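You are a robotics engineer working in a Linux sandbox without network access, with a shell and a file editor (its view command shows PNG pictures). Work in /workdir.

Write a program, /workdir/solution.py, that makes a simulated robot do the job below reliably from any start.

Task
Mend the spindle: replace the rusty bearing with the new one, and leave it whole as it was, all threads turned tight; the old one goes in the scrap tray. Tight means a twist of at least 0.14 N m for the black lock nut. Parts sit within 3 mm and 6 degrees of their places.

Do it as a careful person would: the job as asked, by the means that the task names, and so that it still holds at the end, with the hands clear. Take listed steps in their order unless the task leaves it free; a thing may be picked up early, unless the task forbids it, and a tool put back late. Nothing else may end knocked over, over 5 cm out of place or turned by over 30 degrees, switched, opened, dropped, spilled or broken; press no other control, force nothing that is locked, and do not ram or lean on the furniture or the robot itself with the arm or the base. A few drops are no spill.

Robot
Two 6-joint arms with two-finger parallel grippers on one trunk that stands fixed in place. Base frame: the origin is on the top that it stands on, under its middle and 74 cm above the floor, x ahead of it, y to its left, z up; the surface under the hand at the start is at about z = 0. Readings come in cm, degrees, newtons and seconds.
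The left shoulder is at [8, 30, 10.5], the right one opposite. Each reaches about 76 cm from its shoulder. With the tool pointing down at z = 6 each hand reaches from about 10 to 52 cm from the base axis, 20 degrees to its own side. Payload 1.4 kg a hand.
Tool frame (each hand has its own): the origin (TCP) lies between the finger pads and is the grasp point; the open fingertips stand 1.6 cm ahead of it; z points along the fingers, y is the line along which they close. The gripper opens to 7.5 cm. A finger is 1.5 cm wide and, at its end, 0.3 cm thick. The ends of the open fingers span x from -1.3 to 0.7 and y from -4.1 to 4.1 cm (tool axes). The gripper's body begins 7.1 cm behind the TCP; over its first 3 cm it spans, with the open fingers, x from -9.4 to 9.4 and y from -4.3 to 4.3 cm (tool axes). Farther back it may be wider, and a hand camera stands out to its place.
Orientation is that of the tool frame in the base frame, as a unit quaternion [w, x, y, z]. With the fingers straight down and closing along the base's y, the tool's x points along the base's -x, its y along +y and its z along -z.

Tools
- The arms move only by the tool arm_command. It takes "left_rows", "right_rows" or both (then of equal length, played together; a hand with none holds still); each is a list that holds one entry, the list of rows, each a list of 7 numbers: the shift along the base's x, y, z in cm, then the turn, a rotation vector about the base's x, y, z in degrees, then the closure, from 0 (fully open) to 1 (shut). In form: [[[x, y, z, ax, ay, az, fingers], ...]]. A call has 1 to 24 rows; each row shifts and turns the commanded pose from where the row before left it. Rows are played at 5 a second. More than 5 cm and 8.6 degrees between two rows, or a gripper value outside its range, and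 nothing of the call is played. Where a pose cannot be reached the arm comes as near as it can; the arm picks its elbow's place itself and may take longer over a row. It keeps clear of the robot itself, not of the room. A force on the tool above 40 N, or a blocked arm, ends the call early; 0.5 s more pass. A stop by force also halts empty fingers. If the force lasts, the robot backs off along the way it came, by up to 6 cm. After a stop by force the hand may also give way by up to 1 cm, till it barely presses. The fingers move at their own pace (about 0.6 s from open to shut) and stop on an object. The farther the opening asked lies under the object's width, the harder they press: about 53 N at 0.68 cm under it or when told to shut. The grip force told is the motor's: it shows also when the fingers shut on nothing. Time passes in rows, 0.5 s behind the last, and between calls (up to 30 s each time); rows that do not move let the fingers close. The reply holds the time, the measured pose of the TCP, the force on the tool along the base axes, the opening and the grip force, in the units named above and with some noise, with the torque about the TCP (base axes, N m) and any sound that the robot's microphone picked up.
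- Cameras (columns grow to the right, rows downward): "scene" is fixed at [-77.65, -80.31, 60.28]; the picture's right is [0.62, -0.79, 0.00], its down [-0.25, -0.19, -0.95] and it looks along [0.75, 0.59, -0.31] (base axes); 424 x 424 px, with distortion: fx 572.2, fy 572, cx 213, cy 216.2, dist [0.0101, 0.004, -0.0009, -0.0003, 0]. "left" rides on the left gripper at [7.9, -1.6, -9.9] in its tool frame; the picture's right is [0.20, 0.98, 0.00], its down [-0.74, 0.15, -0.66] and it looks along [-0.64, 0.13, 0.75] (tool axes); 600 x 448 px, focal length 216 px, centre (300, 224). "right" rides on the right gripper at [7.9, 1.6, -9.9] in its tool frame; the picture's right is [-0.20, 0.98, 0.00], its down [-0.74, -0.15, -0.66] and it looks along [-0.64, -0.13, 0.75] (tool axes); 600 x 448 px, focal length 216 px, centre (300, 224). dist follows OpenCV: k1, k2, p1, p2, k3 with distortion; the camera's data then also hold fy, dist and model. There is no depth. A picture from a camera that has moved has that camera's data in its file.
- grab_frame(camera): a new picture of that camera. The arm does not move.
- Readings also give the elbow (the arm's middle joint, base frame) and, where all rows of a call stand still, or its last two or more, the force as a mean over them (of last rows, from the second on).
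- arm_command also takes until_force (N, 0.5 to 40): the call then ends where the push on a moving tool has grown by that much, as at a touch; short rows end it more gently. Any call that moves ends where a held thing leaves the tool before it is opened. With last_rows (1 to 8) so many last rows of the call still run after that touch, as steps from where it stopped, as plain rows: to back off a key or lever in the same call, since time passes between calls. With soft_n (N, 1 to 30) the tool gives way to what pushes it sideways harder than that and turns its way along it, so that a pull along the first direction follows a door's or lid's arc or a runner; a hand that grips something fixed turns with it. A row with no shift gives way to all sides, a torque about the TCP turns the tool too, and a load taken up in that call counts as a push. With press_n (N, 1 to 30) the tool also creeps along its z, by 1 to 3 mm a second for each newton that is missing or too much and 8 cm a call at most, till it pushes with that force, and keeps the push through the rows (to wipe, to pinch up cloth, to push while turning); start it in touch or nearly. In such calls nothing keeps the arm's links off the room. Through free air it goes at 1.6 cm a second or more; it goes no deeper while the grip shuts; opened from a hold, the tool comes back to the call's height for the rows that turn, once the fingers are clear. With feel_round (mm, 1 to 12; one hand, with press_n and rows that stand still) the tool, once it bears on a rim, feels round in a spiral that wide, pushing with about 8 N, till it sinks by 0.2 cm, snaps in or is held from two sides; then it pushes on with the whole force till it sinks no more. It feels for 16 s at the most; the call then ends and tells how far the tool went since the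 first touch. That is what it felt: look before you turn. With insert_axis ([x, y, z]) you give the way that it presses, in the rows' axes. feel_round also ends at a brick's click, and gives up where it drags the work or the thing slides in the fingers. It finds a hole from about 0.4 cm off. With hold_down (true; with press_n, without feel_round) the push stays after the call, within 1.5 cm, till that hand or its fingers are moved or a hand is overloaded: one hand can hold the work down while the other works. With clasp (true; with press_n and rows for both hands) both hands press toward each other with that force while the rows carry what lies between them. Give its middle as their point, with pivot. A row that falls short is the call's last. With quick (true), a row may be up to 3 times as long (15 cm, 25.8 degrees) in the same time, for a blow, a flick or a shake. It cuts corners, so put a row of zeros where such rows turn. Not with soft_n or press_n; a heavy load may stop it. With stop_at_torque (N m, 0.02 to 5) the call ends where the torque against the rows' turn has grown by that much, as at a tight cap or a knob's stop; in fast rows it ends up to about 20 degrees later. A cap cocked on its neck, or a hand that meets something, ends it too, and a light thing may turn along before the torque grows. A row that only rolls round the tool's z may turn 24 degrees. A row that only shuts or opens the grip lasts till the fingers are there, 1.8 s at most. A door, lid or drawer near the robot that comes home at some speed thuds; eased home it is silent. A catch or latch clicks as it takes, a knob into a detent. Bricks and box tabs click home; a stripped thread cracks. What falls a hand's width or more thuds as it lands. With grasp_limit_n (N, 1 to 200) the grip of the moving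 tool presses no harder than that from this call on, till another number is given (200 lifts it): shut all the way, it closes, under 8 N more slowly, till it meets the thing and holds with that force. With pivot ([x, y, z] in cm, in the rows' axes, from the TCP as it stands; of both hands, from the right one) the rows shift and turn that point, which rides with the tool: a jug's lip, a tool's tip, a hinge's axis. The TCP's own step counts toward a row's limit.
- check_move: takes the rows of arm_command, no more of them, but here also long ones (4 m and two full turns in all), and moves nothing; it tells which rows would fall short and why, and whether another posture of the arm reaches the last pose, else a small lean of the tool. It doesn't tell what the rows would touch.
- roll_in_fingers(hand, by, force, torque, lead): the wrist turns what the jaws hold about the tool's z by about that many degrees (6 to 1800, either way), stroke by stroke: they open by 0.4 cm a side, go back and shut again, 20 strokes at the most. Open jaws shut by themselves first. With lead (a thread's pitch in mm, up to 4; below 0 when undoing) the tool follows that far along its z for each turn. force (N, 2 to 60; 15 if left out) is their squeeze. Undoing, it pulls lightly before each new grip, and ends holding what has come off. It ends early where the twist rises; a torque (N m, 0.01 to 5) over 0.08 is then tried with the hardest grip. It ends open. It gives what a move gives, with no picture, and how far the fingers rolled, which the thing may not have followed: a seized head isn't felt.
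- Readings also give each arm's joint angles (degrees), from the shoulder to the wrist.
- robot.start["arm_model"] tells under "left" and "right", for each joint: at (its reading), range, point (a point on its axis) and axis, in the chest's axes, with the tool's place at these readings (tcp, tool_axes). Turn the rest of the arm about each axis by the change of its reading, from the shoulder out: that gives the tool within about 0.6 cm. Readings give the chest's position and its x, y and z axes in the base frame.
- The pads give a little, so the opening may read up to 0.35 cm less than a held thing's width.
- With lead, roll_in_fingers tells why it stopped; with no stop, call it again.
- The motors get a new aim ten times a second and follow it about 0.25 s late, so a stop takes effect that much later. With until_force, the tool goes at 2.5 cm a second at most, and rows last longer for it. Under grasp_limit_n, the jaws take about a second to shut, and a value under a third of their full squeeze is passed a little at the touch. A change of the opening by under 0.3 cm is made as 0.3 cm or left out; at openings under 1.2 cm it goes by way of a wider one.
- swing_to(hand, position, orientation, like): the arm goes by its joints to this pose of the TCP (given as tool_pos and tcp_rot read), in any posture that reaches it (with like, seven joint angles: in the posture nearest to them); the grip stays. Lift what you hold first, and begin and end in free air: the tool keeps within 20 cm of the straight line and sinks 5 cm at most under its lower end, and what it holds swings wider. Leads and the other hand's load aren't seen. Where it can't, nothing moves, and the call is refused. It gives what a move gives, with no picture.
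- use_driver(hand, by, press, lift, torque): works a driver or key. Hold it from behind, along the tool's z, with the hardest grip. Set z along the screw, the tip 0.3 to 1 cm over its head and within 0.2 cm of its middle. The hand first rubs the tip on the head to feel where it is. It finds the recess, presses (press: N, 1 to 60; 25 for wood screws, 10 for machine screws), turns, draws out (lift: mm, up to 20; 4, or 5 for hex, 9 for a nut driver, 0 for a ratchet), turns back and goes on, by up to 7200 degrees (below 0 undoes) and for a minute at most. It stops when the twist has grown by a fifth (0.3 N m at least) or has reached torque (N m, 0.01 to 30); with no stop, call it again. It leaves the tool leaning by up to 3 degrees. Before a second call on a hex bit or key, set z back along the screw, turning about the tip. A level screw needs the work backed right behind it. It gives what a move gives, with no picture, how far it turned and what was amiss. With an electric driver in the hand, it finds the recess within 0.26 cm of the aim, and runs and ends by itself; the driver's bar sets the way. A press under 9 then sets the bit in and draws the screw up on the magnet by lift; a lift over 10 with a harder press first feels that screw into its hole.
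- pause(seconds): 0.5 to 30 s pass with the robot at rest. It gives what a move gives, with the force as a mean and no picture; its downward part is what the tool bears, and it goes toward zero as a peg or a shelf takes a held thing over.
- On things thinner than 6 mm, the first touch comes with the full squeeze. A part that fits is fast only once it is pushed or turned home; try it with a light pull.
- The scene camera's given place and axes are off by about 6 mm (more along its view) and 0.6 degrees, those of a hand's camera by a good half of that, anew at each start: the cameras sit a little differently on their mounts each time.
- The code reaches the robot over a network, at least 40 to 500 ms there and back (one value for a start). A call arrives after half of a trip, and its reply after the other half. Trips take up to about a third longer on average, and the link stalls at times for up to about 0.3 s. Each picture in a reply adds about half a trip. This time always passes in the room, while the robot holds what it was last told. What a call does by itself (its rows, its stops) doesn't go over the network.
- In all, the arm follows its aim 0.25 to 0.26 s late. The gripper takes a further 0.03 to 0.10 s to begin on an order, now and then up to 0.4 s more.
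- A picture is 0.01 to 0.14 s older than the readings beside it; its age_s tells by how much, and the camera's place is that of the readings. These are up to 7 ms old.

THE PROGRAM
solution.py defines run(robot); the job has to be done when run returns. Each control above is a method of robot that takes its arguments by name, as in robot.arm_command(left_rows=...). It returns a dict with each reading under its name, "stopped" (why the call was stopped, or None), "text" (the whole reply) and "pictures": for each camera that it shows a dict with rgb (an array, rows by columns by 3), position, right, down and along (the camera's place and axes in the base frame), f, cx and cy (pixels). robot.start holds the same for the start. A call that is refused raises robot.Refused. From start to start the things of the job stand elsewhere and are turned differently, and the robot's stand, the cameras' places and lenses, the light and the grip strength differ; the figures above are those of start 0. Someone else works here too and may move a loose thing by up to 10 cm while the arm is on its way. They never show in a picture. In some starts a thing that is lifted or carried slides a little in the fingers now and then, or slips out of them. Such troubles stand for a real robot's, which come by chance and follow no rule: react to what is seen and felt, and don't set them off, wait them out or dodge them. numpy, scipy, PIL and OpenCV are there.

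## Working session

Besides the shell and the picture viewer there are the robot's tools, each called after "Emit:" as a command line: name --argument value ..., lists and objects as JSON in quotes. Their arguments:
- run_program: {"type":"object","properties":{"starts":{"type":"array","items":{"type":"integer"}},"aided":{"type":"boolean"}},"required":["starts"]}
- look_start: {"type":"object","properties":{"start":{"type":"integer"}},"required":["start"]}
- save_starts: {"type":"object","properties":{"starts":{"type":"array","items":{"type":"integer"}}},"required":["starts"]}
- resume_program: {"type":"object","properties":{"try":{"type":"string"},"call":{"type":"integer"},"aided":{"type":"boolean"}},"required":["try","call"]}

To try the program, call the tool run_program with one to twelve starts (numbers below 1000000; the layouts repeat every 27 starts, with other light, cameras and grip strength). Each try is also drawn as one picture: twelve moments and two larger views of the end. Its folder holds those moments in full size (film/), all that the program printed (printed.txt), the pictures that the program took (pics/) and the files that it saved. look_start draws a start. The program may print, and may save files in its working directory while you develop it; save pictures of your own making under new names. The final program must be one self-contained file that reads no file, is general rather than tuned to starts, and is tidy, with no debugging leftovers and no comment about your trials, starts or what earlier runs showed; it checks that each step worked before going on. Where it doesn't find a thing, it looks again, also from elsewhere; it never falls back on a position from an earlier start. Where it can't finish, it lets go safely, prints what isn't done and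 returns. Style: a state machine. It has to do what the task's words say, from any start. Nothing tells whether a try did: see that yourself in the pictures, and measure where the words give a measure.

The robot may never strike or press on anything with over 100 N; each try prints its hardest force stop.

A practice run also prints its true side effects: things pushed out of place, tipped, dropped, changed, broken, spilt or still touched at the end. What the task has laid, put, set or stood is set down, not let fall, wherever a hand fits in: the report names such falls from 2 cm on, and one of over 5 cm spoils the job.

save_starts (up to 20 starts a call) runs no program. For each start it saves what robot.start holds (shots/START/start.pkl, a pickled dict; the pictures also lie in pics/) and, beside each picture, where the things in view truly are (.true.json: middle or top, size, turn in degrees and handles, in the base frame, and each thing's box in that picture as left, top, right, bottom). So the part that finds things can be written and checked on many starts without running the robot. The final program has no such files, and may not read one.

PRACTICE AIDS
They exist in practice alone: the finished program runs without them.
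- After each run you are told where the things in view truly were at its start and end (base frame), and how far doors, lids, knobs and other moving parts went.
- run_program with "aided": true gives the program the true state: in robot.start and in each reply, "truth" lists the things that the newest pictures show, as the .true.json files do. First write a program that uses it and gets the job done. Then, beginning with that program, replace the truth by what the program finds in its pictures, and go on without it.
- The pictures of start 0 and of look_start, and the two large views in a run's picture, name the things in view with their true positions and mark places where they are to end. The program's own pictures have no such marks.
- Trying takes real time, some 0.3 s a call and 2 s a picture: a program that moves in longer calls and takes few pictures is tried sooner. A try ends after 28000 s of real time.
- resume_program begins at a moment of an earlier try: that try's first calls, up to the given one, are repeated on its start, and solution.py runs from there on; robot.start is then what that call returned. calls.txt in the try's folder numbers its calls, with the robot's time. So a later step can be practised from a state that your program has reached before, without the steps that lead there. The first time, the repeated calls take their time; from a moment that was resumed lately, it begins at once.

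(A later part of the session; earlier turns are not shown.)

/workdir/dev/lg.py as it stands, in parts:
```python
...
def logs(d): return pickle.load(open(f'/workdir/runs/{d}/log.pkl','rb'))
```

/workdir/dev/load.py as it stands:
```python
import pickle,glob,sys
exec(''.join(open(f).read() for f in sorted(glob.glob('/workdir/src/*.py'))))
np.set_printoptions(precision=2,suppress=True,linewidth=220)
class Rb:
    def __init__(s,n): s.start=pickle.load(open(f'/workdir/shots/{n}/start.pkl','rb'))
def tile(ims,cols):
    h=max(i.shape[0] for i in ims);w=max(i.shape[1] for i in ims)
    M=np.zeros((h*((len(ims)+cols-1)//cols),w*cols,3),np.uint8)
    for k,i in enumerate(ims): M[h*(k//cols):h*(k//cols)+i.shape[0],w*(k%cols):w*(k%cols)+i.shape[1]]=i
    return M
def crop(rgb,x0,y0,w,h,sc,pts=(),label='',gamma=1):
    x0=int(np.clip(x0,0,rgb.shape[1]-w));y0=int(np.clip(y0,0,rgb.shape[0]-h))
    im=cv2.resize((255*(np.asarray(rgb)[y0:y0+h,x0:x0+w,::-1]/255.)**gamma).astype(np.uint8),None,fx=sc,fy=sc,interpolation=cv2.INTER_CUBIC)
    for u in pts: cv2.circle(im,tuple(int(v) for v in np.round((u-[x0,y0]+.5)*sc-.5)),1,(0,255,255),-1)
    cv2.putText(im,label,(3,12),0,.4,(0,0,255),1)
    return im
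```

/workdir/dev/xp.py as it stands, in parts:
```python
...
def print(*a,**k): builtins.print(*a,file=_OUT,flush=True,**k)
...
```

```bash
cd /workdir; cat mk.sh dev/xp.py dev/e7.py dev/p1.py dev/lg.py
```

```text
#!/bin/bash
cat src/*.py "$@" > solution.py; python3 -m py_compile solution.py

import pickle
np.set_printoptions(precision=2,suppress=True,linewidth=220)
ALL=[RUSTY]+UPPER_PARTS
LOG=[]
import builtins
_OUT=open('log.txt','w')
def print(*a,**k): builtins.print(*a,file=_OUT,flush=True,**k)
def truth(robot,*names):
    r=robot.grab_frame(camera='scene')
    for t in r['truth']:
        if any(n in t['name'] for n in names): print('   TRUTH',t['name'],t['centre'],t['yaw'],t['tilt'])
def show(a,tag='',S=np.zeros(3)):
    p=a.pose;r=a.reply;h=a.hand;c=a.pose_at(a.command)
    print(tag,'t',r['t'],'p',p.p-S,'z',p.R[:,2]*57.3,'lag',c.p-p.p,'F',a.force,'T',r[h+'_ft_torque'],'w',a.width,r[h+'_finger_force'],'q4 %.1f q6 %.0f'%(a.q[3],a.q[5]),r['stopped'] or '')
def tail(a): print('   TEXT',a.reply['text'].split('[0.0, 0.0, 1.0]]')[-1].strip(), [l for l in a.reply['text'].split('\n') if 'reach' in l or 'sound' in l or 'heard' in l])
def snap(a,tag,stack=None):
    r=a.robot.grab_frame(camera=a.hand);pic=Picture(r['pictures'][a.hand])
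    if stack is not None:
        b=a.pose.p-a.calibration.spindle().p;f=a.locate_spindle(pic,stack);print('  fit',tag,'%.2f'%f.support,f.count,f.x,'sd',np.sqrt(np.diag(f.covariance)),'dtcp',a.pose.p-a.calibration.spindle().p-b,'S',a.calibration.x[:3])
    LOG.append(dict(tag=tag,hand=a.hand,pic=r['pictures'][a.hand],truth=r.get('truth'),cam=(a.camera.p,a.camera.R),mount=(a.mount.p,a.mount.R),w=a.width,x=a.calibration.x.copy(),q=a.q.copy(),stack=[p.name for p in stack or []]))
    return pic
def goto(a,pose,pace=3): 
    q=a.joints_for(pose);assert q is not None and a.chain.margin(q)>-.5,(pose.p,q)
    return a.follow([q],pace)
def setup(robot):
    cal=Calibration();T={t['name']:t for t in robot.start['truth']};cal.x[:2]=T['rusty bearing']['centre'][:2];cal.P[0,0]=cal.P[1,1]=1
    A={h:Arm(robot,h,cal) for h in('left','right')}
    for h,a in A.items(): a.calibrate_mount(Picture(robot.start['pictures'][h]))
    return cal,A,T
def calibrate(a,stack=ALL):
    sg=np.sign(a.chain.base[1]);S=a.calibration.spindle().p
    goto(a,a.facing([26,sg*27,16],8));goto(a,a.facing(S+[5,sg*7,22],20))
    for d,pit in(([0,sg*2,20.5],17),([-1,sg*1,21],25),([2,sg*3,19.5],14)):
        goto(a,a.facing(a.calibration.spindle().p+d,pit));snap(a,'cal',stack)
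def run(robot):
    try: experiment(robot)
    finally: pickle.dump(LOG,open('log.pkl','wb'))
LEAF={(44.6,-13.8):0,(45.0,-8.4):1,(43.7,6.1):2,(40.8,-3.0):3,(42.8,-10.8):4,(45.5,0.4):5,(45.5,-4.2):6,(47.7,-4.0):7,(46.6,-3.9):8,(41.5,3.0):9,(45.3,-4.5):10,(46.7,-3.8):11,(44.9,17.0):12,(42.0,-5.2):13,(45.0,-3.7):14,(44.7,0.4):15,(47.4,-0.3):16,(33.3,-2.7):17,(46.2,-9.5):18,(46.3,-3.9):19}
def variant(robot):
    c=[t for t in robot.start['truth'] if t['name']=='leaflet'][0]['centre'][:2]
    return LEAF[min(LEAF,key=lambda k:np.hypot(k[0]-c[0],k[1]-c[1]))]
class Counted:
    def __init__(s,r,n=0): s._r=r;s.n=n;s.start=r.start;s.Refused=r.Refused
    def __getattr__(s,k):
        if k.startswith('_'): raise AttributeError(k)
        def call(**g):
            s.n+=1;return getattr(s._r,k)(**g)
        return call
def checkpoint(robot,tag,state):
    class P(pickle.Pickler):
        def persistent_id(s,o):
            if isinstance(o,Counted): return 'robot'
            if isinstance(o,type) and globals().get(o.__name__) is o and o.__module__ not in('scipy.spatial._qhull','scipy.spatial.transform._rotation'): return o.__name__
    with open('ck_%d.pkl'%robot.n,'wb') as f: P(f).dump(state)
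    print('CHECKPOINT',tag,robot.n)
def restore(robot,path):
    class U(pickle.Unpickler):
        def persistent_load(s,k): return robot if k=='robot' else globals()[k]
    robot.n=int(path.split('ck_')[1][:-4])
    return U(open(path,'rb')).load()
def tr(robot,name):
    for t in robot.grab_frame(camera='scene')['truth']:
        if name in t['name']: return t
def run(robot):
    try: experiment(Counted(robot))
    finally: pickle.dump(LOG,open('log.pkl','wb'))
FREE=NUT._replace(seat=15.5)
TN={'lock nut':'nut','thrust collar':'collar','toothed pulley':'pulley','flinger ring':'flinger','red bearing':'red bearing','spacer sleeve':'sleeve','rusty bearing':'rusty','new bearing':'new bearing'}
def sweep(a,S,z0,f0,f1,dz=0,step=13,first=None,**opt):
    way=[];q=a.q
    n=int(abs(f1-f0)/step)+1
    for s in np.linspace(0,1,n+1)[1:]:
        q=a.joints_for(a.facing(S+[0,0,z0+s*dz],0,f0+s*(f1-f0)),q);way.append(q)
    way=a.leading(way)
    if first is not None:
        a.closure=1-first/7.5;way=[a.command]+way
    if step>7: opt['quick']=True
    return a.play(way,rest=1,**opt)
def brief(a,tag,S):
    c=a.pose_at(a.command);p=a.pose
    print(tag,'t',a.reply['t'],'p',p.p-S,'lag',c.p-p.p,'q6 %.1f l6 %.2f'%(a.q[5],a.command[5]-a.q[5]),'F',a.force,'Tz',a.reply[a.hand+'_ft_torque'][2],'w',a.width,a.reply[a.hand+'_finger_force'],(a.reply['stopped'] or '')[:80],[l for l in a.reply['text'].split('\n') if 'sound' in l or 'heard' in l or 'reach' in l] or '')
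def grip_pose(a,xy,bottom,pitch=25,swivel=0):
    R=a.facing([xy[0],xy[1],0],pitch,swivel).R
    return Pose(np.r_[xy[:2]-(R@[.1,0,1.45])[:2],bottom-(R@[.54,0,1.61])[2]],R)
def tsnap(a,tag,part,stack=None):
    pic=snap(a,tag+':'+part.name,stack)
    for t in LOG[-1]['truth'] or []:
        if TN[part.name] in t['name']: print('   TRUTH',tag,t['name'],t['centre'],t['yaw'],t['tilt'])
    return pic
def swivel_of(a,S): return (bearing_of(-a.pose.R[:,0])-bearing_of(S-a.chain.base)+180)%360-180
W=110
def unscrew(a):
    cal=a.calibration;S=cal.spindle().p
    a.slide(a.facing(S+[0,0,18.5],6));a.slide(a.facing(S+[0,0,15.8],0));snap(a,'at',ALL);S=cal.spindle().p;z=15.8
    sweep(a,S,z,0,-W,step=22);snap(a,'sw',ALL);S=cal.spindle().p
    for k in range(11):
        zz=z+min(k*.07,.6)
        a.settle(a.facing(S+[0,0,zz],0,-W),.2,2)
        sweep(a,S,zz,-W,W,.09,first=3.3);brief(a,'turned',S)
        if k>=9: tsnap(a,'undone',NUT)
        sweep(a,S,zz+.09,W,-W if k<10 else 0,step=22,first=5.2)
    a.slide(a.facing(S+[0,0,19.5],12))
def screw(a):
    cal=a.calibration;S=cal.spindle().p;st=[NEW]+UPPER_PARTS[:-1]+[FREE]
    a.set_opening(5.6);a.slide(a.facing(S+[0,0,19],10));a.slide(a.facing(S+[0,0,16.6],0));tsnap(a,'at',NUT,st);S=cal.spindle().p;z=16.6
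    sweep(a,S,z,0,W,step=22);snap(a,'sw',st);S=cal.spindle().p
    for k in range(14):
        zz=z-min(k*.08,.8)
        a.settle(a.facing(S+[0,0,zz],0,W),.2,2)
        ok=sweep(a,S,zz,W,-W,-.09-(.3 if k<2 else 0),first=3.3,stop_at_torque=.15);brief(a,'turned',S);tsnap(a,'screw%d'%k,NUT)
        f=swivel_of(a,S)
        if not ok: break
        sweep(a,S,zz-.09,f,W,step=22,first=5.2)
    sweep(a,S,15.8,f,30,step=22,first=5.2);a.settle(a.facing(S+[0,0,15.8],0,30),.1,3);a.set_opening(0);f=30
    for k in range(12):
        sweep(a,S,15.8,f,f-3,step=7);f-=3;brief(a,'tight',S)
        if abs(a.command[5]-a.q[5])>3.5: break
    tsnap(a,'tight',NUT);a.command=a.q.copy();a.set_opening(6);a.slide(a.facing(S+[0,0,19.5],12));snap(a,'done',[NEW]+UPPER_PARTS)
def rest(a): 
    sg=np.sign(a.chain.base[1]);goto(a,a.facing([24,sg*29,19],15))
def take_off(a,part,stack):
    cal=a.calibration;S=cal.spindle().p;gap={'thrust collar':.15,'toothed pulley':.3,'spacer sleeve':.3}.get(part.name,.1)
    a.closure=1-min(7.5,2*part.radius+1.6)/7.5
    goto(a,grip_pose(a,S,16.9));snap(a,'over:'+part.name,stack);S=cal.spindle().p
    g=grip_pose(a,S,part.seat+gap);a.slide(g,until_force=12);brief(a,'down',S);snap(a,'down:'+part.name,stack);S=cal.spindle().p
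    g=grip_pose(a,S,part.seat+gap);print('settle',a.settle(g,.08,3));a.set_opening(2*part.radius-.55);brief(a,'grip',S);tsnap(a,'grip',part)
    ok=a.slide(a.pose.shifted([0,0,16.7-part.seat]),until_force=12);brief(a,'up',S);tsnap(a,'up',part,stack[:-1])
    for k in range(3):
        if ok: break
        ok=a.slide(grip_pose(a,S,16.7+gap),until_force=12+5*k);brief(a,'up',S);tsnap(a,'up',part)
    assert ok
    return gap
def put_down(a,part,xy,floor,gap):
    goto(a,grip_pose(a,xy,16));a.slide(grip_pose(a,xy,floor+3),3);tsnap(a,'carry',part)
    a.slide(grip_pose(a,xy,floor+gap-.4),1,until_force=5);brief(a,'set',np.r_[xy,floor-grip_pose(a,xy,0).p[2]*-1])
    a.command=a.q.copy();a.set_opening(min(7.5,2*part.radius+1.4));tsnap(a,'let',part)
    a.slide(grip_pose(a,xy,floor+4.5),2);tsnap(a,'left',part)
    a.slide(grip_pose(a,xy,15),3)
def locate_part(a,pic,part,xy,sd):
    cam=a.camera.inverse()
    f=fit_edges(pic,part_solid(part),lambda x:cam@Pose([x[0],x[1],x[2]+part.height/2]),np.r_[xy,0],np.diag([sd,sd,.25])**2,(12,8,6,4,3,2),(1.5,1.2,1,1),a.covered)
    print('  part',part.name,f.x,'moved',f.x[:2]-xy,'%.2f'%f.support,f.count,np.sqrt(np.diag(f.covariance)))
    return f.x
def pick(a,part,xy):
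    a.closure=1-min(7.5,2*part.radius+1.8)/7.5
    goto(a,grip_pose(a,xy,15));a.slide(grip_pose(a,xy,9),3);x=locate_part(a,tsnap(a,'high',part),part,xy,1)
    a.slide(grip_pose(a,x,3.5),3);x=locate_part(a,tsnap(a,'low',part),part,x[:2],.4)
    a.slide(grip_pose(a,x,x[2]+.6),1.5);a.settle(grip_pose(a,x,x[2]+.6),.1,2)
    a.slide(grip_pose(a,x,x[2]-.2),.5);brief(a,'touch',grip_pose(a,x,0).p)
    a.set_opening(2*part.radius-.55);brief(a,'grip',grip_pose(a,x,0).p);tsnap(a,'picked',part)
    a.slide(grip_pose(a,x,5),2);tsnap(a,'lifted',part);a.slide(grip_pose(a,x,16),3)
def held(a,pic,part):
    g=grip_pose(a,a.pose.p,0);nom=g.inverse()@Pose(np.r_[a.pose.p[:2],part.height/2])
    nom=Pose(nom.p,pointing_down(0,25).T);inv=a.mount.inverse()
    f=fit_edges(pic,part_solid(part),lambda x:inv@nom@Pose(x[:3],turn([x[3],x[4],0])),np.zeros(5),np.diag([.2,.08,.2,1.5,1])**2,(),(3,2,1.5,1,1),a.covered)
    print('  held',f.x,'%.2f'%f.support,f.count,np.sqrt(np.diag(f.covariance)))
    return nom@Pose(f.x[:3])
def put_on(a,part,stack):
    cal=a.calibration;S=cal.spindle().p
    goto(a,grip_pose(a,S,17.2));pic=tsnap(a,'hover',part,stack);S=cal.spindle().p;h=held(a,pic,part)
    R=grip_pose(a,S,0).R;at=lambda z:Pose(S+[0,0,z+part.height/2]-R@h.p,R)
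    print('settle',a.settle(at(16.35),.06,4));pic=tsnap(a,'close',part,stack);held(a,pic,part);S=cal.spindle().p;print('settle',a.settle(at(16.3),.06,3))
    for k in range(4):
        ok=a.slide(at(part.seat-.3),.6,until_force=6+3*k);brief(a,'insert',at(part.seat).p);tsnap(a,'insert',part)
        if a.pose.p[2]-at(part.seat).p[2]<.25: break
        a.slide(at(a.pose.p[2]-at(0).p[2]+.3),.5);a.settle(at(a.pose.p[2]-at(0).p[2]),.05,3)
    a.command=a.q.copy();a.set_opening(min(7.5,2*part.radius+1.4));tsnap(a,'let',part,stack+[part])
    a.slide(grip_pose(a,S,16.9),2.5);snap(a,'on:'+part.name,stack+[part])
def experiment(robot):
    cal,A,T=setup(robot);L,R=A['left'],A['right'];near=R if cal.x[1]<0 else L
    for a in A.values(): rest(a)
    calibrate(L if near is R else R);rest(L if near is R else R)
    calibrate(near);unscrew(near)
    if near is R: rest(R)
    off=cal.x[:2]-T['rusty bearing']['centre'][:2];new=np.array(T['new bearing']['centre'][:2])+off
    spots=[np.array([6+r*np.cos(b),30+r*np.sin(b)]) for r in (23,30) for b in np.radians(np.arange(-40,50,430/r))]
    spots=[s for s in spots if np.linalg.norm(s-new)>8 and np.linalg.norm(s-cal.x[:2])>15]
    stack=ALL[:-1]+[FREE];places={}
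    checkpoint(robot,'unscrewed',(cal,A,spots,new))
    while len(stack)>1:
        part=stack[-1];gap=take_off(L,part,stack);stack.pop();places[part]=spots.pop(0);put_down(L,part,places[part],0,gap)
    rest(L);gap=take_off(R,RUSTY,stack);stack.pop();put_down(R,RUSTY,np.array(T['scrap tray']['centre'][:2])+off+[1,0],.4,gap);rest(R)
    places[NEW]=new;checkpoint(robot,'stripped',(cal,A,places))
    for part in [NEW]+UPPER_PARTS[:-1]+[FREE]:
        pick(L,part,places[part]);put_on(L,part,stack);stack.append(part)
    if near is R: rest(L);goto(R,R.facing(cal.spindle().p+[0,-2,20.5],17))
    checkpoint(robot,'built',(cal,A))
    screw(near);rest(near)
exec(open('/workdir/dev/lg.py').read())
ALLP={p.name:p for p in [RUSTY,NEW]+UPPER_PARTS}
TN={'lock nut':'nut','thrust collar':'collar','toothed pulley':'pulley','flinger ring':'flinger','red bearing':'red bearing','spacer sleeve':'sleeve','rusty bearing':'rusty','new bearing':'new bearing'}
def field(pic):
    gx,gy=(cv2.Sobel(pic.channels,cv2.CV_32F,*d,ksize=3)/8 for d in ((1,0),(0,1)))
    xx,yy,xy=(cv2.GaussianBlur(v.sum(2),(0,0),.7) for v in (gx*gx,gy*gy,gx*gy))
    return np.dstack([xx-yy,2*xy])/(xx+yy+3.**2)[...,None]
def rate(pic,F,part,centres,R,hidden):
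    mid=centres.mean(0);P,D=part_solid(part).edges(-R.T@mid);P,D=P@R.T,D@R.T
    k=~hidden(P+mid);P,D=P[k],D[k]
    u=pic.project(centres[:,None]+P);t=unit(pic.project(mid+P+.01*D)-pic.project(mid+P))
    w=np.c_[t[:,1]**2-t[:,0]**2,-2*t[:,0]*t[:,1]]
    u=u.astype(np.float32)
    return (cv2.remap(F,u[...,0],u[...,1],cv2.INTER_LINEAR)*w).sum(2).mean(1)
if __name__=='__main__':
  ims=[]
  for run in sys.argv[1:]:
    for e in logs(run):
        k=e['tag'].split(':')
        if k[0] not in('high','low','left'): continue
        p=ALLP[k[1]];t=[t for t in e['truth'] if TN[p.name] in t['name']]
        if not t: continue
        pic=Picture(e['pic']);F=field(pic);cam=Pose(*e['cam']);inv=cam.inverse();mount=Pose(*e['mount'])
        hid=lambda P:Fingers(e['w']).blocks(mount.apply(P),mount.p)
        c=np.array(t[0]['centre']);g=np.arange(-2.4,2.41,.12)
        G=np.array(np.meshgrid(g,g,[-.6,-.3,0,.3])).reshape(3,-1).T+c
        s=rate(pic,F,p,inv.apply(G),inv.R,hid);b=G[s.argmax()]
        f=fit_edges(pic,part_solid(p),lambda x:inv@Pose(x),np.r_[b[:2],c[2]],np.diag([1,1,.4])**2,(),(1.5,1.2,1,1),hid,b)
        a=np.radians(np.arange(0,360,10));r=np.mean(p.band)
        col=np.median(pic.sample(pic.rgb,pic.project(inv.apply(f.x+np.c_[r*np.cos(a),r*np.sin(a),0*a+p.height/2]))[None])[0],0)
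        bench=np.median(pic.rgb[pic.bench>.9],0)
        print(run[4:],'%-20s'%e['tag'],'%.2f'%s.max(),'%.2f'%f.support,f.x-c,'col',col.astype(int),'bench',bench.astype(int))
exec(open('/workdir/dev/load.py').read())
def logs(d): return pickle.load(open(f'/workdir/runs/{d}/log.pkl','rb'))
```

```bash
cd /workdir; cat dev/load.py dev/mont.py dev/e8.py dev/e9.py; ls shots/0 shots/0/pics; cat shots/0/pics/*scene.true.json | head -150; nproc; free -g; du -sh runs; df -h . | tail -1
```

```text
import pickle,glob,sys
exec(''.join(open(f).read() for f in sorted(glob.glob('/workdir/src/*.py'))))
np.set_printoptions(precision=2,suppress=True,linewidth=220)
class Rb:
    def __init__(s,n): s.start=pickle.load(open(f'/workdir/shots/{n}/start.pkl','rb'))
def tile(ims,cols):
    h=max(i.shape[0] for i in ims);w=max(i.shape[1] for i in ims)
    M=np.zeros((h*((len(ims)+cols-1)//cols),w*cols,3),np.uint8)
    for k,i in enumerate(ims): M[h*(k//cols):h*(k//cols)+i.shape[0],w*(k%cols):w*(k%cols)+i.shape[1]]=i
    return M
def crop(rgb,x0,y0,w,h,sc,pts=(),label='',gamma=1):
    x0=int(np.clip(x0,0,rgb.shape[1]-w));y0=int(np.clip(y0,0,rgb.shape[0]-h))
    im=cv2.resize((255*(np.asarray(rgb)[y0:y0+h,x0:x0+w,::-1]/255.)**gamma).astype(np.uint8),None,fx=sc,fy=sc,interpolation=cv2.INTER_CUBIC)
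    for u in pts: cv2.circle(im,tuple(int(v) for v in np.round((u-[x0,y0]+.5)*sc-.5)),1,(0,255,255),-1)
    cv2.putText(im,label,(3,12),0,.4,(0,0,255),1)
    return im
import sys,cv2,numpy as np
# mont.py out cols scale crop(x0,y0,x1,y1|-) rot files...
out,cols,sc,crop,rot=sys.argv[1],int(sys.argv[2]),float(sys.argv[3]),sys.argv[4],int(sys.argv[5]); fs=sys.argv[6:]
ims=[]
for f in fs:
    im=cv2.imread(f)
    if crop!='-':
        x0,y0,x1,y1=map(int,crop.split(',')); im=im[y0:y1,x0:x1]
    im=cv2.resize(im,None,fx=sc,fy=sc,interpolation=cv2.INTER_CUBIC if sc>1 else cv2.INTER_AREA)
    if rot: im=im[::-1,::-1].copy()
    cv2.putText(im,f.split('/')[-1][:-4],(3,12),0,.4,(0,255,255),1)
    ims.append(im)
h=max(i.shape[0] for i in ims);w=max(i.shape[1] for i in ims)
M=np.zeros((h*((len(ims)+cols-1)//cols),w*cols,3),np.uint8)
for k,i in enumerate(ims): M[h*(k//cols):h*(k//cols)+i.shape[0],w*(k%cols):w*(k%cols)+i.shape[1]]=i
cv2.imwrite(out,M)
def grip_pose(a,xy,bottom,pitch=25,swivel=0):
    R=a.facing([xy[0],xy[1],0],pitch,swivel).R
    return Pose(np.r_[xy[:2]-(R@[.1,0,1.45])[:2],bottom-(R@[.54,0,1.61])[2]],R)
def experiment(robot):
    v=variant(robot);cal,A,T=setup(robot);a=A['left'];S=cal.spindle().p
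    for b in A.values():
        b.closure=0.;goto(b,b.facing([24,np.sign(b.chain.base[1])*29,19],15))
    if v==0:
        first=True
        for pit in (0,12,25):
          for sw in (0,30,-30,60,-60,90,-90):
            s=''
            for r in (11,13,15,17,19,21,23,25):
                g=grip_pose(a,np.array([6.+r*.707,30-r*.707]),0,pit,sw);q=a.joints_for(g)
                c=a.chain.forward(a.command);up=g.shifted([0,0,12])
                rep=robot.check_move(left_rows=[[[*map(float,up.minus(c)),0.],[0,0,-12.,0,0,0,0.]]])
                if first or (pit==25 and sw==0 and r==19): print({k:v for k,v in rep.items() if k!='pictures'});first=False
                s+=' %d:%s%s'%(r,'X' if 'short' in rep['text'] and 'meet' in rep['text'] else 'S' if 'short by' in rep['text'] else '.','' if q is not None and a.chain.margin(q)>2 else '!')
            print(pit,sw,s)
        return
    rng=np.random.default_rng(v);rec=[]
    goto(a,grip_pose(a,S,19.5));q0=a.command.copy()
    for k in range(70):
        if k%10==0: a.play([q0+rng.normal(0,1,6)]);rec.append((k,'jump',a.command.copy(),a.q.copy(),a.force));way=rng.choice([-1,1],6)
        if k%10==6: way=-way
        step=way*(.15 if k<30 else .3)
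        a.play([a.command+step],rest=1 if k%20<10 else 0);rec.append((k,'step',a.command.copy(),a.q.copy(),a.force))
    for r in rec: print(r[0],r[1],'cmd',r[2]-q0,'q',r[3]-q0,'lag',r[2]-r[3])
def grip_pose(a,xy,bottom,pitch=25,swivel=0):
    R=a.facing([xy[0],xy[1],0],pitch,swivel).R
    low=min((R@[.54,0,1.61])[2],(R@[-.64,0,1.45])[2])
    return Pose(np.r_[xy[:2]-(R@[.1,0,1.45])[:2],bottom-low],R)
def experiment(robot):
    v=variant(robot);cal,A,T=setup(robot);a=A['left' if v!=2 else 'right'];S=cal.spindle().p
    for b in A.values():
        b.closure=0.;goto(b,b.facing([24,np.sign(b.chain.base[1])*29,19],15))
    bear=np.radians({0:-38,1:-90,2:20}[v])
    goto(a,a.facing(a.chain.base+[22*np.cos(bear),22*np.sin(bear),8],0))
    for pit in (-30,-20,-10,0,12,25):
        s='%3d '%pit
        for sw in (-60,-30,0,20,40,60,90):
            best='--'
            for r in (14,12,10,9,8):
                g=grip_pose(a,a.chain.base[:2]+r*np.array([np.cos(bear),np.sin(bear)]),-.5,pit,sw);q=a.joints_for(g)
                c=a.chain.forward(a.command);up=g.shifted([0,0,4])
                rep=robot.check_move(**{a.hand+'_rows':[[[*map(float,up.minus(c)),0.1],[0,0,-4.,0,0,0,0.1]]]})
                if 'fall short' in rep['text']: break
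                best='%2d%s'%(r,'' if q is not None and a.chain.margin(q)>2 else '!')
            s+=' %d:%-4s'%(sw,best)
        print(s)
    for r,z,pit in ((13,14,3),(11,14,3),(12,16,6),(17,21,18)):
        print(r,z,pit,goto(a,a.facing(a.chain.base+[r*np.cos(bear),r*np.sin(bear),z],pit)),a.reply['text'][-200:] if 'reach' in a.reply['text'] else '');snap(a,'view')
shots/0:
pics
start.pkl

shots/0/pics:
000_left.json
000_left.png
000_left.true.json
000_right.json
000_right.png
000_right.true.json
000_scene.json
000_scene.png
000_scene.true.json
{"time_s": 0.0, "things": [{"name": "new bearing", "centre": [24.2, 21.0, 0.7], "size": [4.7, 4.7, 1.4], "yaw": 67.0, "tilt": 0, "foot_top_z": [0.0, 1.4], "box": [142, 255, 160, 266]}, {"name": "steel spacer sleeve", "centre": [14.0, -5.0, 9.3], "size": [3.0, 3.0, 1.4], "yaw": -90.0, "tilt": 0, "foot_top_z": [8.6, 10.0], "box": [194, 266, 208, 272]}, {"name": "red bearing", "centre": [14.0, -5.0, 10.6], "size": [4.2, 4.2, 1.2], "yaw": -90.0, "tilt": 0, "foot_top_z": [10.0, 11.2], "box": [192, 261, 211, 268]}, {"name": "black flinger ring", "centre": [14.0, -5.0, 11.7], "size": [5.0, 5.0, 0.9], "yaw": -90.0, "tilt": 0, "foot_top_z": [11.2, 12.1], "box": [190, 254, 212, 264]}, {"name": "toothed pulley", "centre": [14.0, -5.0, 12.9], "size": [4.6, 4.6, 1.6], "yaw": -90.0, "tilt": 0, "foot_top_z": [12.1, 13.7], "box": [191, 247, 211, 260]}, {"name": "brass thrust collar", "centre": [14.0, -5.0, 14.1], "size": [3.2, 3.2, 0.8], "yaw": -90.0, "tilt": 0, "foot_top_z": [13.7, 14.5], "box": [194, 247, 208, 251]}, {"name": "black lock nut", "centre": [14.0, -5.0, 15.2], "size": [3.8, 3.8, 1.2], "yaw": -90.0, "tilt": 0, "foot_top_z": [14.6, 15.8], "box": [192, 238, 210, 248]}, {"name": "rusty bearing", "centre": [14.0, -5.0, 7.9], "size": [4.7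, 4.7, 1.4], "yaw": -90.0, "tilt": 0, "foot_top_z": [7.2, 8.6], "box": [191, 267, 211, 279]}, {"name": "scrap", "top": [21.0, -35.0, 0.4], "size": [13.4, 10.4], "yaw": -90.0}, {"name": "oil can", "centre": [47.0, 40.0, 9.3], "size": [18.6, 7.8, 18.6], "yaw": -90.0, "tilt": 0, "foot_top_z": [0.0, 18.6], "handles": [[47.0, 30.9, 6.0]], "box": [133, 166, 180, 233]}, {"name": "scrap tray", "centre": [21.0, -35.0, 1.5], "size": [14.0, 11.0, 3.0], "yaw": -90.0, "tilt": 0, "foot_top_z": [0.0, 3.0], "box": [296, 301, 377, 353]}, {"name": "leaflet", "centre": [44.6, -13.8, 13.3], "size": [42.0, 19.3, 26.5], "yaw": -106.0, "tilt": 0, "foot_top_z": [0.0, 26.5], "box": [224, 173, 392, 309]}, {"name": "yellow-marked valve body", "centre": [34.5, -53.0, 2.5], "size": [7.6, 5.2, 5.1], "yaw": -90.0, "tilt": 0, "foot_top_z": [0.0, 5.1], "box": [426, 315, 430, 327]}]}2
               total        used        free      shared  buff/cache   available
Mem:               3           0           3           0           0           3
Swap:              0           0           0
929M	runs
/dev/vda        252G  2.4G   79G   3% /
```

View /workdir/start0/pics/000_scene.png

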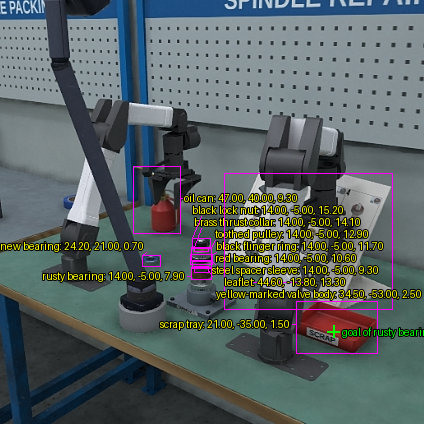

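```bash
cd /workdir; cat > dev/t2.py <<'E'
import json,glob,numpy as np
for n in range(27):
    T={}
    for f in glob.glob(f'shots/{n}/pics/*.true.json'):
        for t in json.load(open(f))['things']: T[t['name']]=t
    g=lambda k:(T[k].get('centre') or T[k].get('top'))[:2] if k in T else None
    import pickle
    s=pickle.load(open(f'shots/{n}/start.pkl','rb'))
    print(n,'S',g('red bearing'),'new',g('new bearing'),'leaf',g('leaflet'),T.get('leaflet',{}).get('yaw'),'tray',g('scrap tray'),T.get('scrap tray',{}).get('yaw'),'oil',g('oil can'),'L',s['left_tool_pos'],'R',s['right_tool_pos'],[k for k in T if k not in('new bearing','rusty bearing','steel spacer sleeve','red bearing','black flinger ring','toothed pulley','brass thrust collar','black lock nut','scrap tray','leaflet','oil can','scrap','yellow-marked valve body')])
E
python3 dev/t2.py; python3 - <<'E'
exec(open('/workdir/dev/lg.py').read())
ims=[]
for r in ('014_start0','014_start1','014_start2'):
    L=logs(r); ims.append(L[-1]['pic']['rgb'][...,::-1])
for n in (0,12,17):
    ims.append(Rb(n).start['pictures']['left']['rgb'][...,::-1])
cv2.imwrite('/tmp/a.png',tile(ims,3))
print(Rb(0).start.keys()); print(Rb(0).start['arm_model']['left'])
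E
```

```text
0 S [14.0, -5.0] new [24.2, 21.0] leaf [44.6, -13.8] -106.0 tray [21.0, -35.0] -90.0 oil [47.0, 40.0] L [39.73, 29.38, 12.0] R [29.79, -24.23, 12.57] []
1 S [14.0, -5.0] new [7.5, 8.2] leaf [45.0, -8.4] -102.0 tray [21.0, -35.0] -90.0 oil [47.0, 40.0] L [39.38, 29.57, 12.56] R [30.57, -29.49, 12.62] []
2 S [14.0, -5.0] new [5.1, 15.5] leaf [43.7, 6.1] -95.0 tray [21.0, -35.0] -90.0 oil [47.0, 40.0] L [30.66, 29.46, 12.82] R [39.84, -29.49, 12.08] []
3 S [14.0, 5.0] new [4.9, 14.9] leaf [40.8, -3.0] -82.0 tray [21.0, -25.0] -90.0 oil [47.0, 50.0] L [39.8, 29.53, 12.03] R [30.77, -29.59, 12.56] []
4 S [14.0, -10.0] new [23.3, 3.6] leaf [42.8, -10.8] -81.0 tray [21.0, -40.0] -90.0 oil [47.0, 35.0] L [30.8, 29.53, 12.31] R [30.63, -29.55, 12.67] []
5 S [14.0, 5.0] new [17.4, 18.2] leaf [45.5, 0.4] -92.0 tray [21.0, -25.0] -90.0 oil [47.0, 50.0] L [39.73, 29.41, 11.54] R [39.88, -29.47, 12.08] []
6 S [14.0, -5.0] new [20.1, 17.6] leaf [45.5, -4.2] -82.0 tray [21.0, -35.0] -90.0 oil [47.0, 40.0] L [39.67, 29.47, 12.03] R [30.73, -29.58, 12.56] []
7 S [14.0, -10.0] new [17.6, 7.9] leaf [47.7, -4.0] -79.0 tray [21.0, -40.0] -90.0 oil [47.0, 35.0] L [30.86, 29.5, 12.31] R [39.49, -29.5, 12.7] []
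8 S [14.0, -5.0] new [22.5, 5.6] leaf [46.6, -3.9] -79.0 tray [21.0, -35.0] -90.0 oil [47.0, 40.0] L [39.88, 29.5, 11.56] R [40.03, -29.47, 12.02] []
9 S [14.0, -5.0] new [10.5, 15.0] leaf [41.5, 3.0] -94.0 tray [21.0, -35.0] -90.0 oil [47.0, 40.0] L [30.67, 29.48, 12.75] R [39.83, -29.41, 12.05] []
10 S [14.0, -5.0] new [27.1, 1.3] leaf [45.3, -4.5] -83.0 tray [21.0, -35.0] -90.0 oil [47.0, 40.0] L [39.67, 29.51, 12.77] R [30.75, -29.52, 12.52] []
11 S [14.0, 5.0] new [21.2, 34.8] leaf [46.7, -3.8] -97.0 tray [21.0, -25.0] -90.0 oil [47.0, 50.0] L [39.73, 29.44, 12.1] R [30.62, -29.53, 12.57] []
12 S [14.0, 5.0] new [13.7, 23.9] leaf [44.9, 17.0] -92.0 tray [21.0, -25.0] -90.0 oil [47.0, 50.0] L [30.61, 29.49, 12.72] R [39.97, -29.51, 12.0] []
13 S [14.0, 5.0] new [16.7, 19.4] leaf [42.0, -5.2] -100.0 tray [21.0, -25.0] -90.0 oil [47.0, 50.0] L [39.71, 29.46, 12.01] R [29.54, -37.48, 12.53] []
14 S [14.0, -5.0] new [9.6, 12.6] leaf [45.0, -3.7] -89.0 tray [21.0, -35.0] -90.0 oil [47.0, 40.0] L [39.28, 29.45, 12.58] R [30.13, -29.55, 12.79] []
15 S [14.0, -5.0] new [16.0, 13.8] leaf [44.7, 0.4] -90.0 tray [21.0, -35.0] -90.0 oil [47.0, 40.0] L [39.8, 29.43, 11.57] R [39.85, -29.54, 12.07] []
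16 S [14.0, 5.0] new [20.6, 15.5] leaf [47.4, -0.3] -92.0 tray [21.0, -25.0] -90.0 oil [47.0, 50.0] L [39.85, 29.5, 11.53] R [39.77, -29.54, 12.05] []
17 S [14.0, -5.0] new [6.9, 10.6] leaf [33.3, -2.7] -89.0 tray [21.0, -35.0] -90.0 oil [47.0, 40.0] L [39.73, 29.39, 12.12] R [39.94, -30.08, 12.6] []
18 S [14.0, -5.0] new [16.1, 15.1] leaf [46.2, -9.5] -82.0 tray [21.0, -35.0] -90.0 oil [47.0, 40.0] L [39.67, 29.53, 12.02] R [30.68, -29.5, 12.54] []
19 S [14.0, -5.0] new [21.2, 5.2] leaf [46.3, -3.9] -96.0 tray [21.0, -35.0] -90.0 oil [47.0, 40.0] L [39.61, 29.55, 12.04] R [30.71, -29.48, 12.56] []
20 S [14.0, 5.0] new None leaf [44.7, -6.6] -78.0 tray [21.0, -25.0] -90.0 oil [47.0, 50.0] L [39.94, 29.55, 10.69] R [30.07, -29.58, 12.76] []
21 S [14.0, 5.0] new [22.4, 15.3] leaf [46.4, 9.0] -102.0 tray [21.0, -25.0] -90.0 oil [47.0, 50.0] L [39.78, 29.47, 12.64] R [39.95, -29.48, 11.97] []
22 S [14.0, 5.0] new [23.7, 15.6] leaf [41.6, 13.9] -93.0 tray [21.0, -25.0] -90.0 oil [47.0, 50.0] L [30.6, 29.49, 12.86] R [39.81, -29.43, 12.1] []
23 S [14.0, 5.0] new [15.6, 17.4] leaf [43.2, 0.3] -83.0 tray [21.0, -25.0] -90.0 oil [47.0, 50.0] L [39.88, 29.43, 11.56] R [39.76, -29.48, 12.13] []
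24 S [14.0, -5.0] new [12.7, 13.6] leaf [37.5, 3.3] -90.0 tray [21.0, -35.0] -90.0 oil [47.0, 40.0] L [39.68, 29.79, 11.91] R [39.8, -29.58, 12.06] []
25 S [14.0, 5.0] new [16.1, 23.9] leaf [41.6, 14.6] -99.0 tray [21.0, -25.0] -90.0 oil [47.0, 50.0] L [30.11, 29.5, 14.76] R [39.89, -29.41, 12.07] []
26 S [14.0, -5.0] new [28.0, 19.4] leaf [44.9, -17.1] -101.0 tray [21.0, -35.0] -90.0 oil [47.0, 40.0] L [39.82, 29.44, 11.76] R [30.73, -29.55, 12.29] []
dict_keys(['stopped', 'text', 't', 'left_tool_pos', 'left_tcp_rot', 'left_wrist_force', 'left_ft_torque', 'left_gripper_width', 'left_finger_force', 'left_joint angles', 'left_elbow', 'right_tool_pos', 'right_tcp_rot', 'right_wrist_force', 'right_ft_torque', 'right_gripper_width', 'right_finger_force', 'right_joint angles', 'right_elbow', 'chest position', 'chest axes', 'pictures', 'arm_model'])
{'at': [0.57, 25.11, 0.0, 75.05, 80.41, 89.21, 0.71], 'range': [[-148.0, 173.0], [-88.0, 118.0], [0.0, 0.0], [2.0, 175.0], [-88.0, 88.0], [2.0, 178.0], [-118.0, 118.0]], 'point': [[6.0, 30.0, -4.09], [8.0, 29.98, 0.0], [8.0, 29.98, 0.0], [19.2, 29.87, 23.91], [44.38, 29.62, 25.49], [48.25, 29.58, 18.05], [44.27, 29.57, 14.56]], 'axis': [[0.0, 0.0, -1.0], [0.01, 1.0, 0.0], [0.0, 0.0, 0.0], [0.01, 1.0, 0.0], [0.01, 1.0, 0.0], [0.9999, -0.0099, -0.0101], [0.0103, 0.0136, 0.9999]], 'slides': [False, False, False, False, False, False, False], 'tcp': [39.73, 29.38, 1.51], 'tool_axes': [[-0.9999, -0.0024, 0.0103], [-0.0026, 0.9999, -0.0136], [-0.0103, -0.0136, -0.9999]]}
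```

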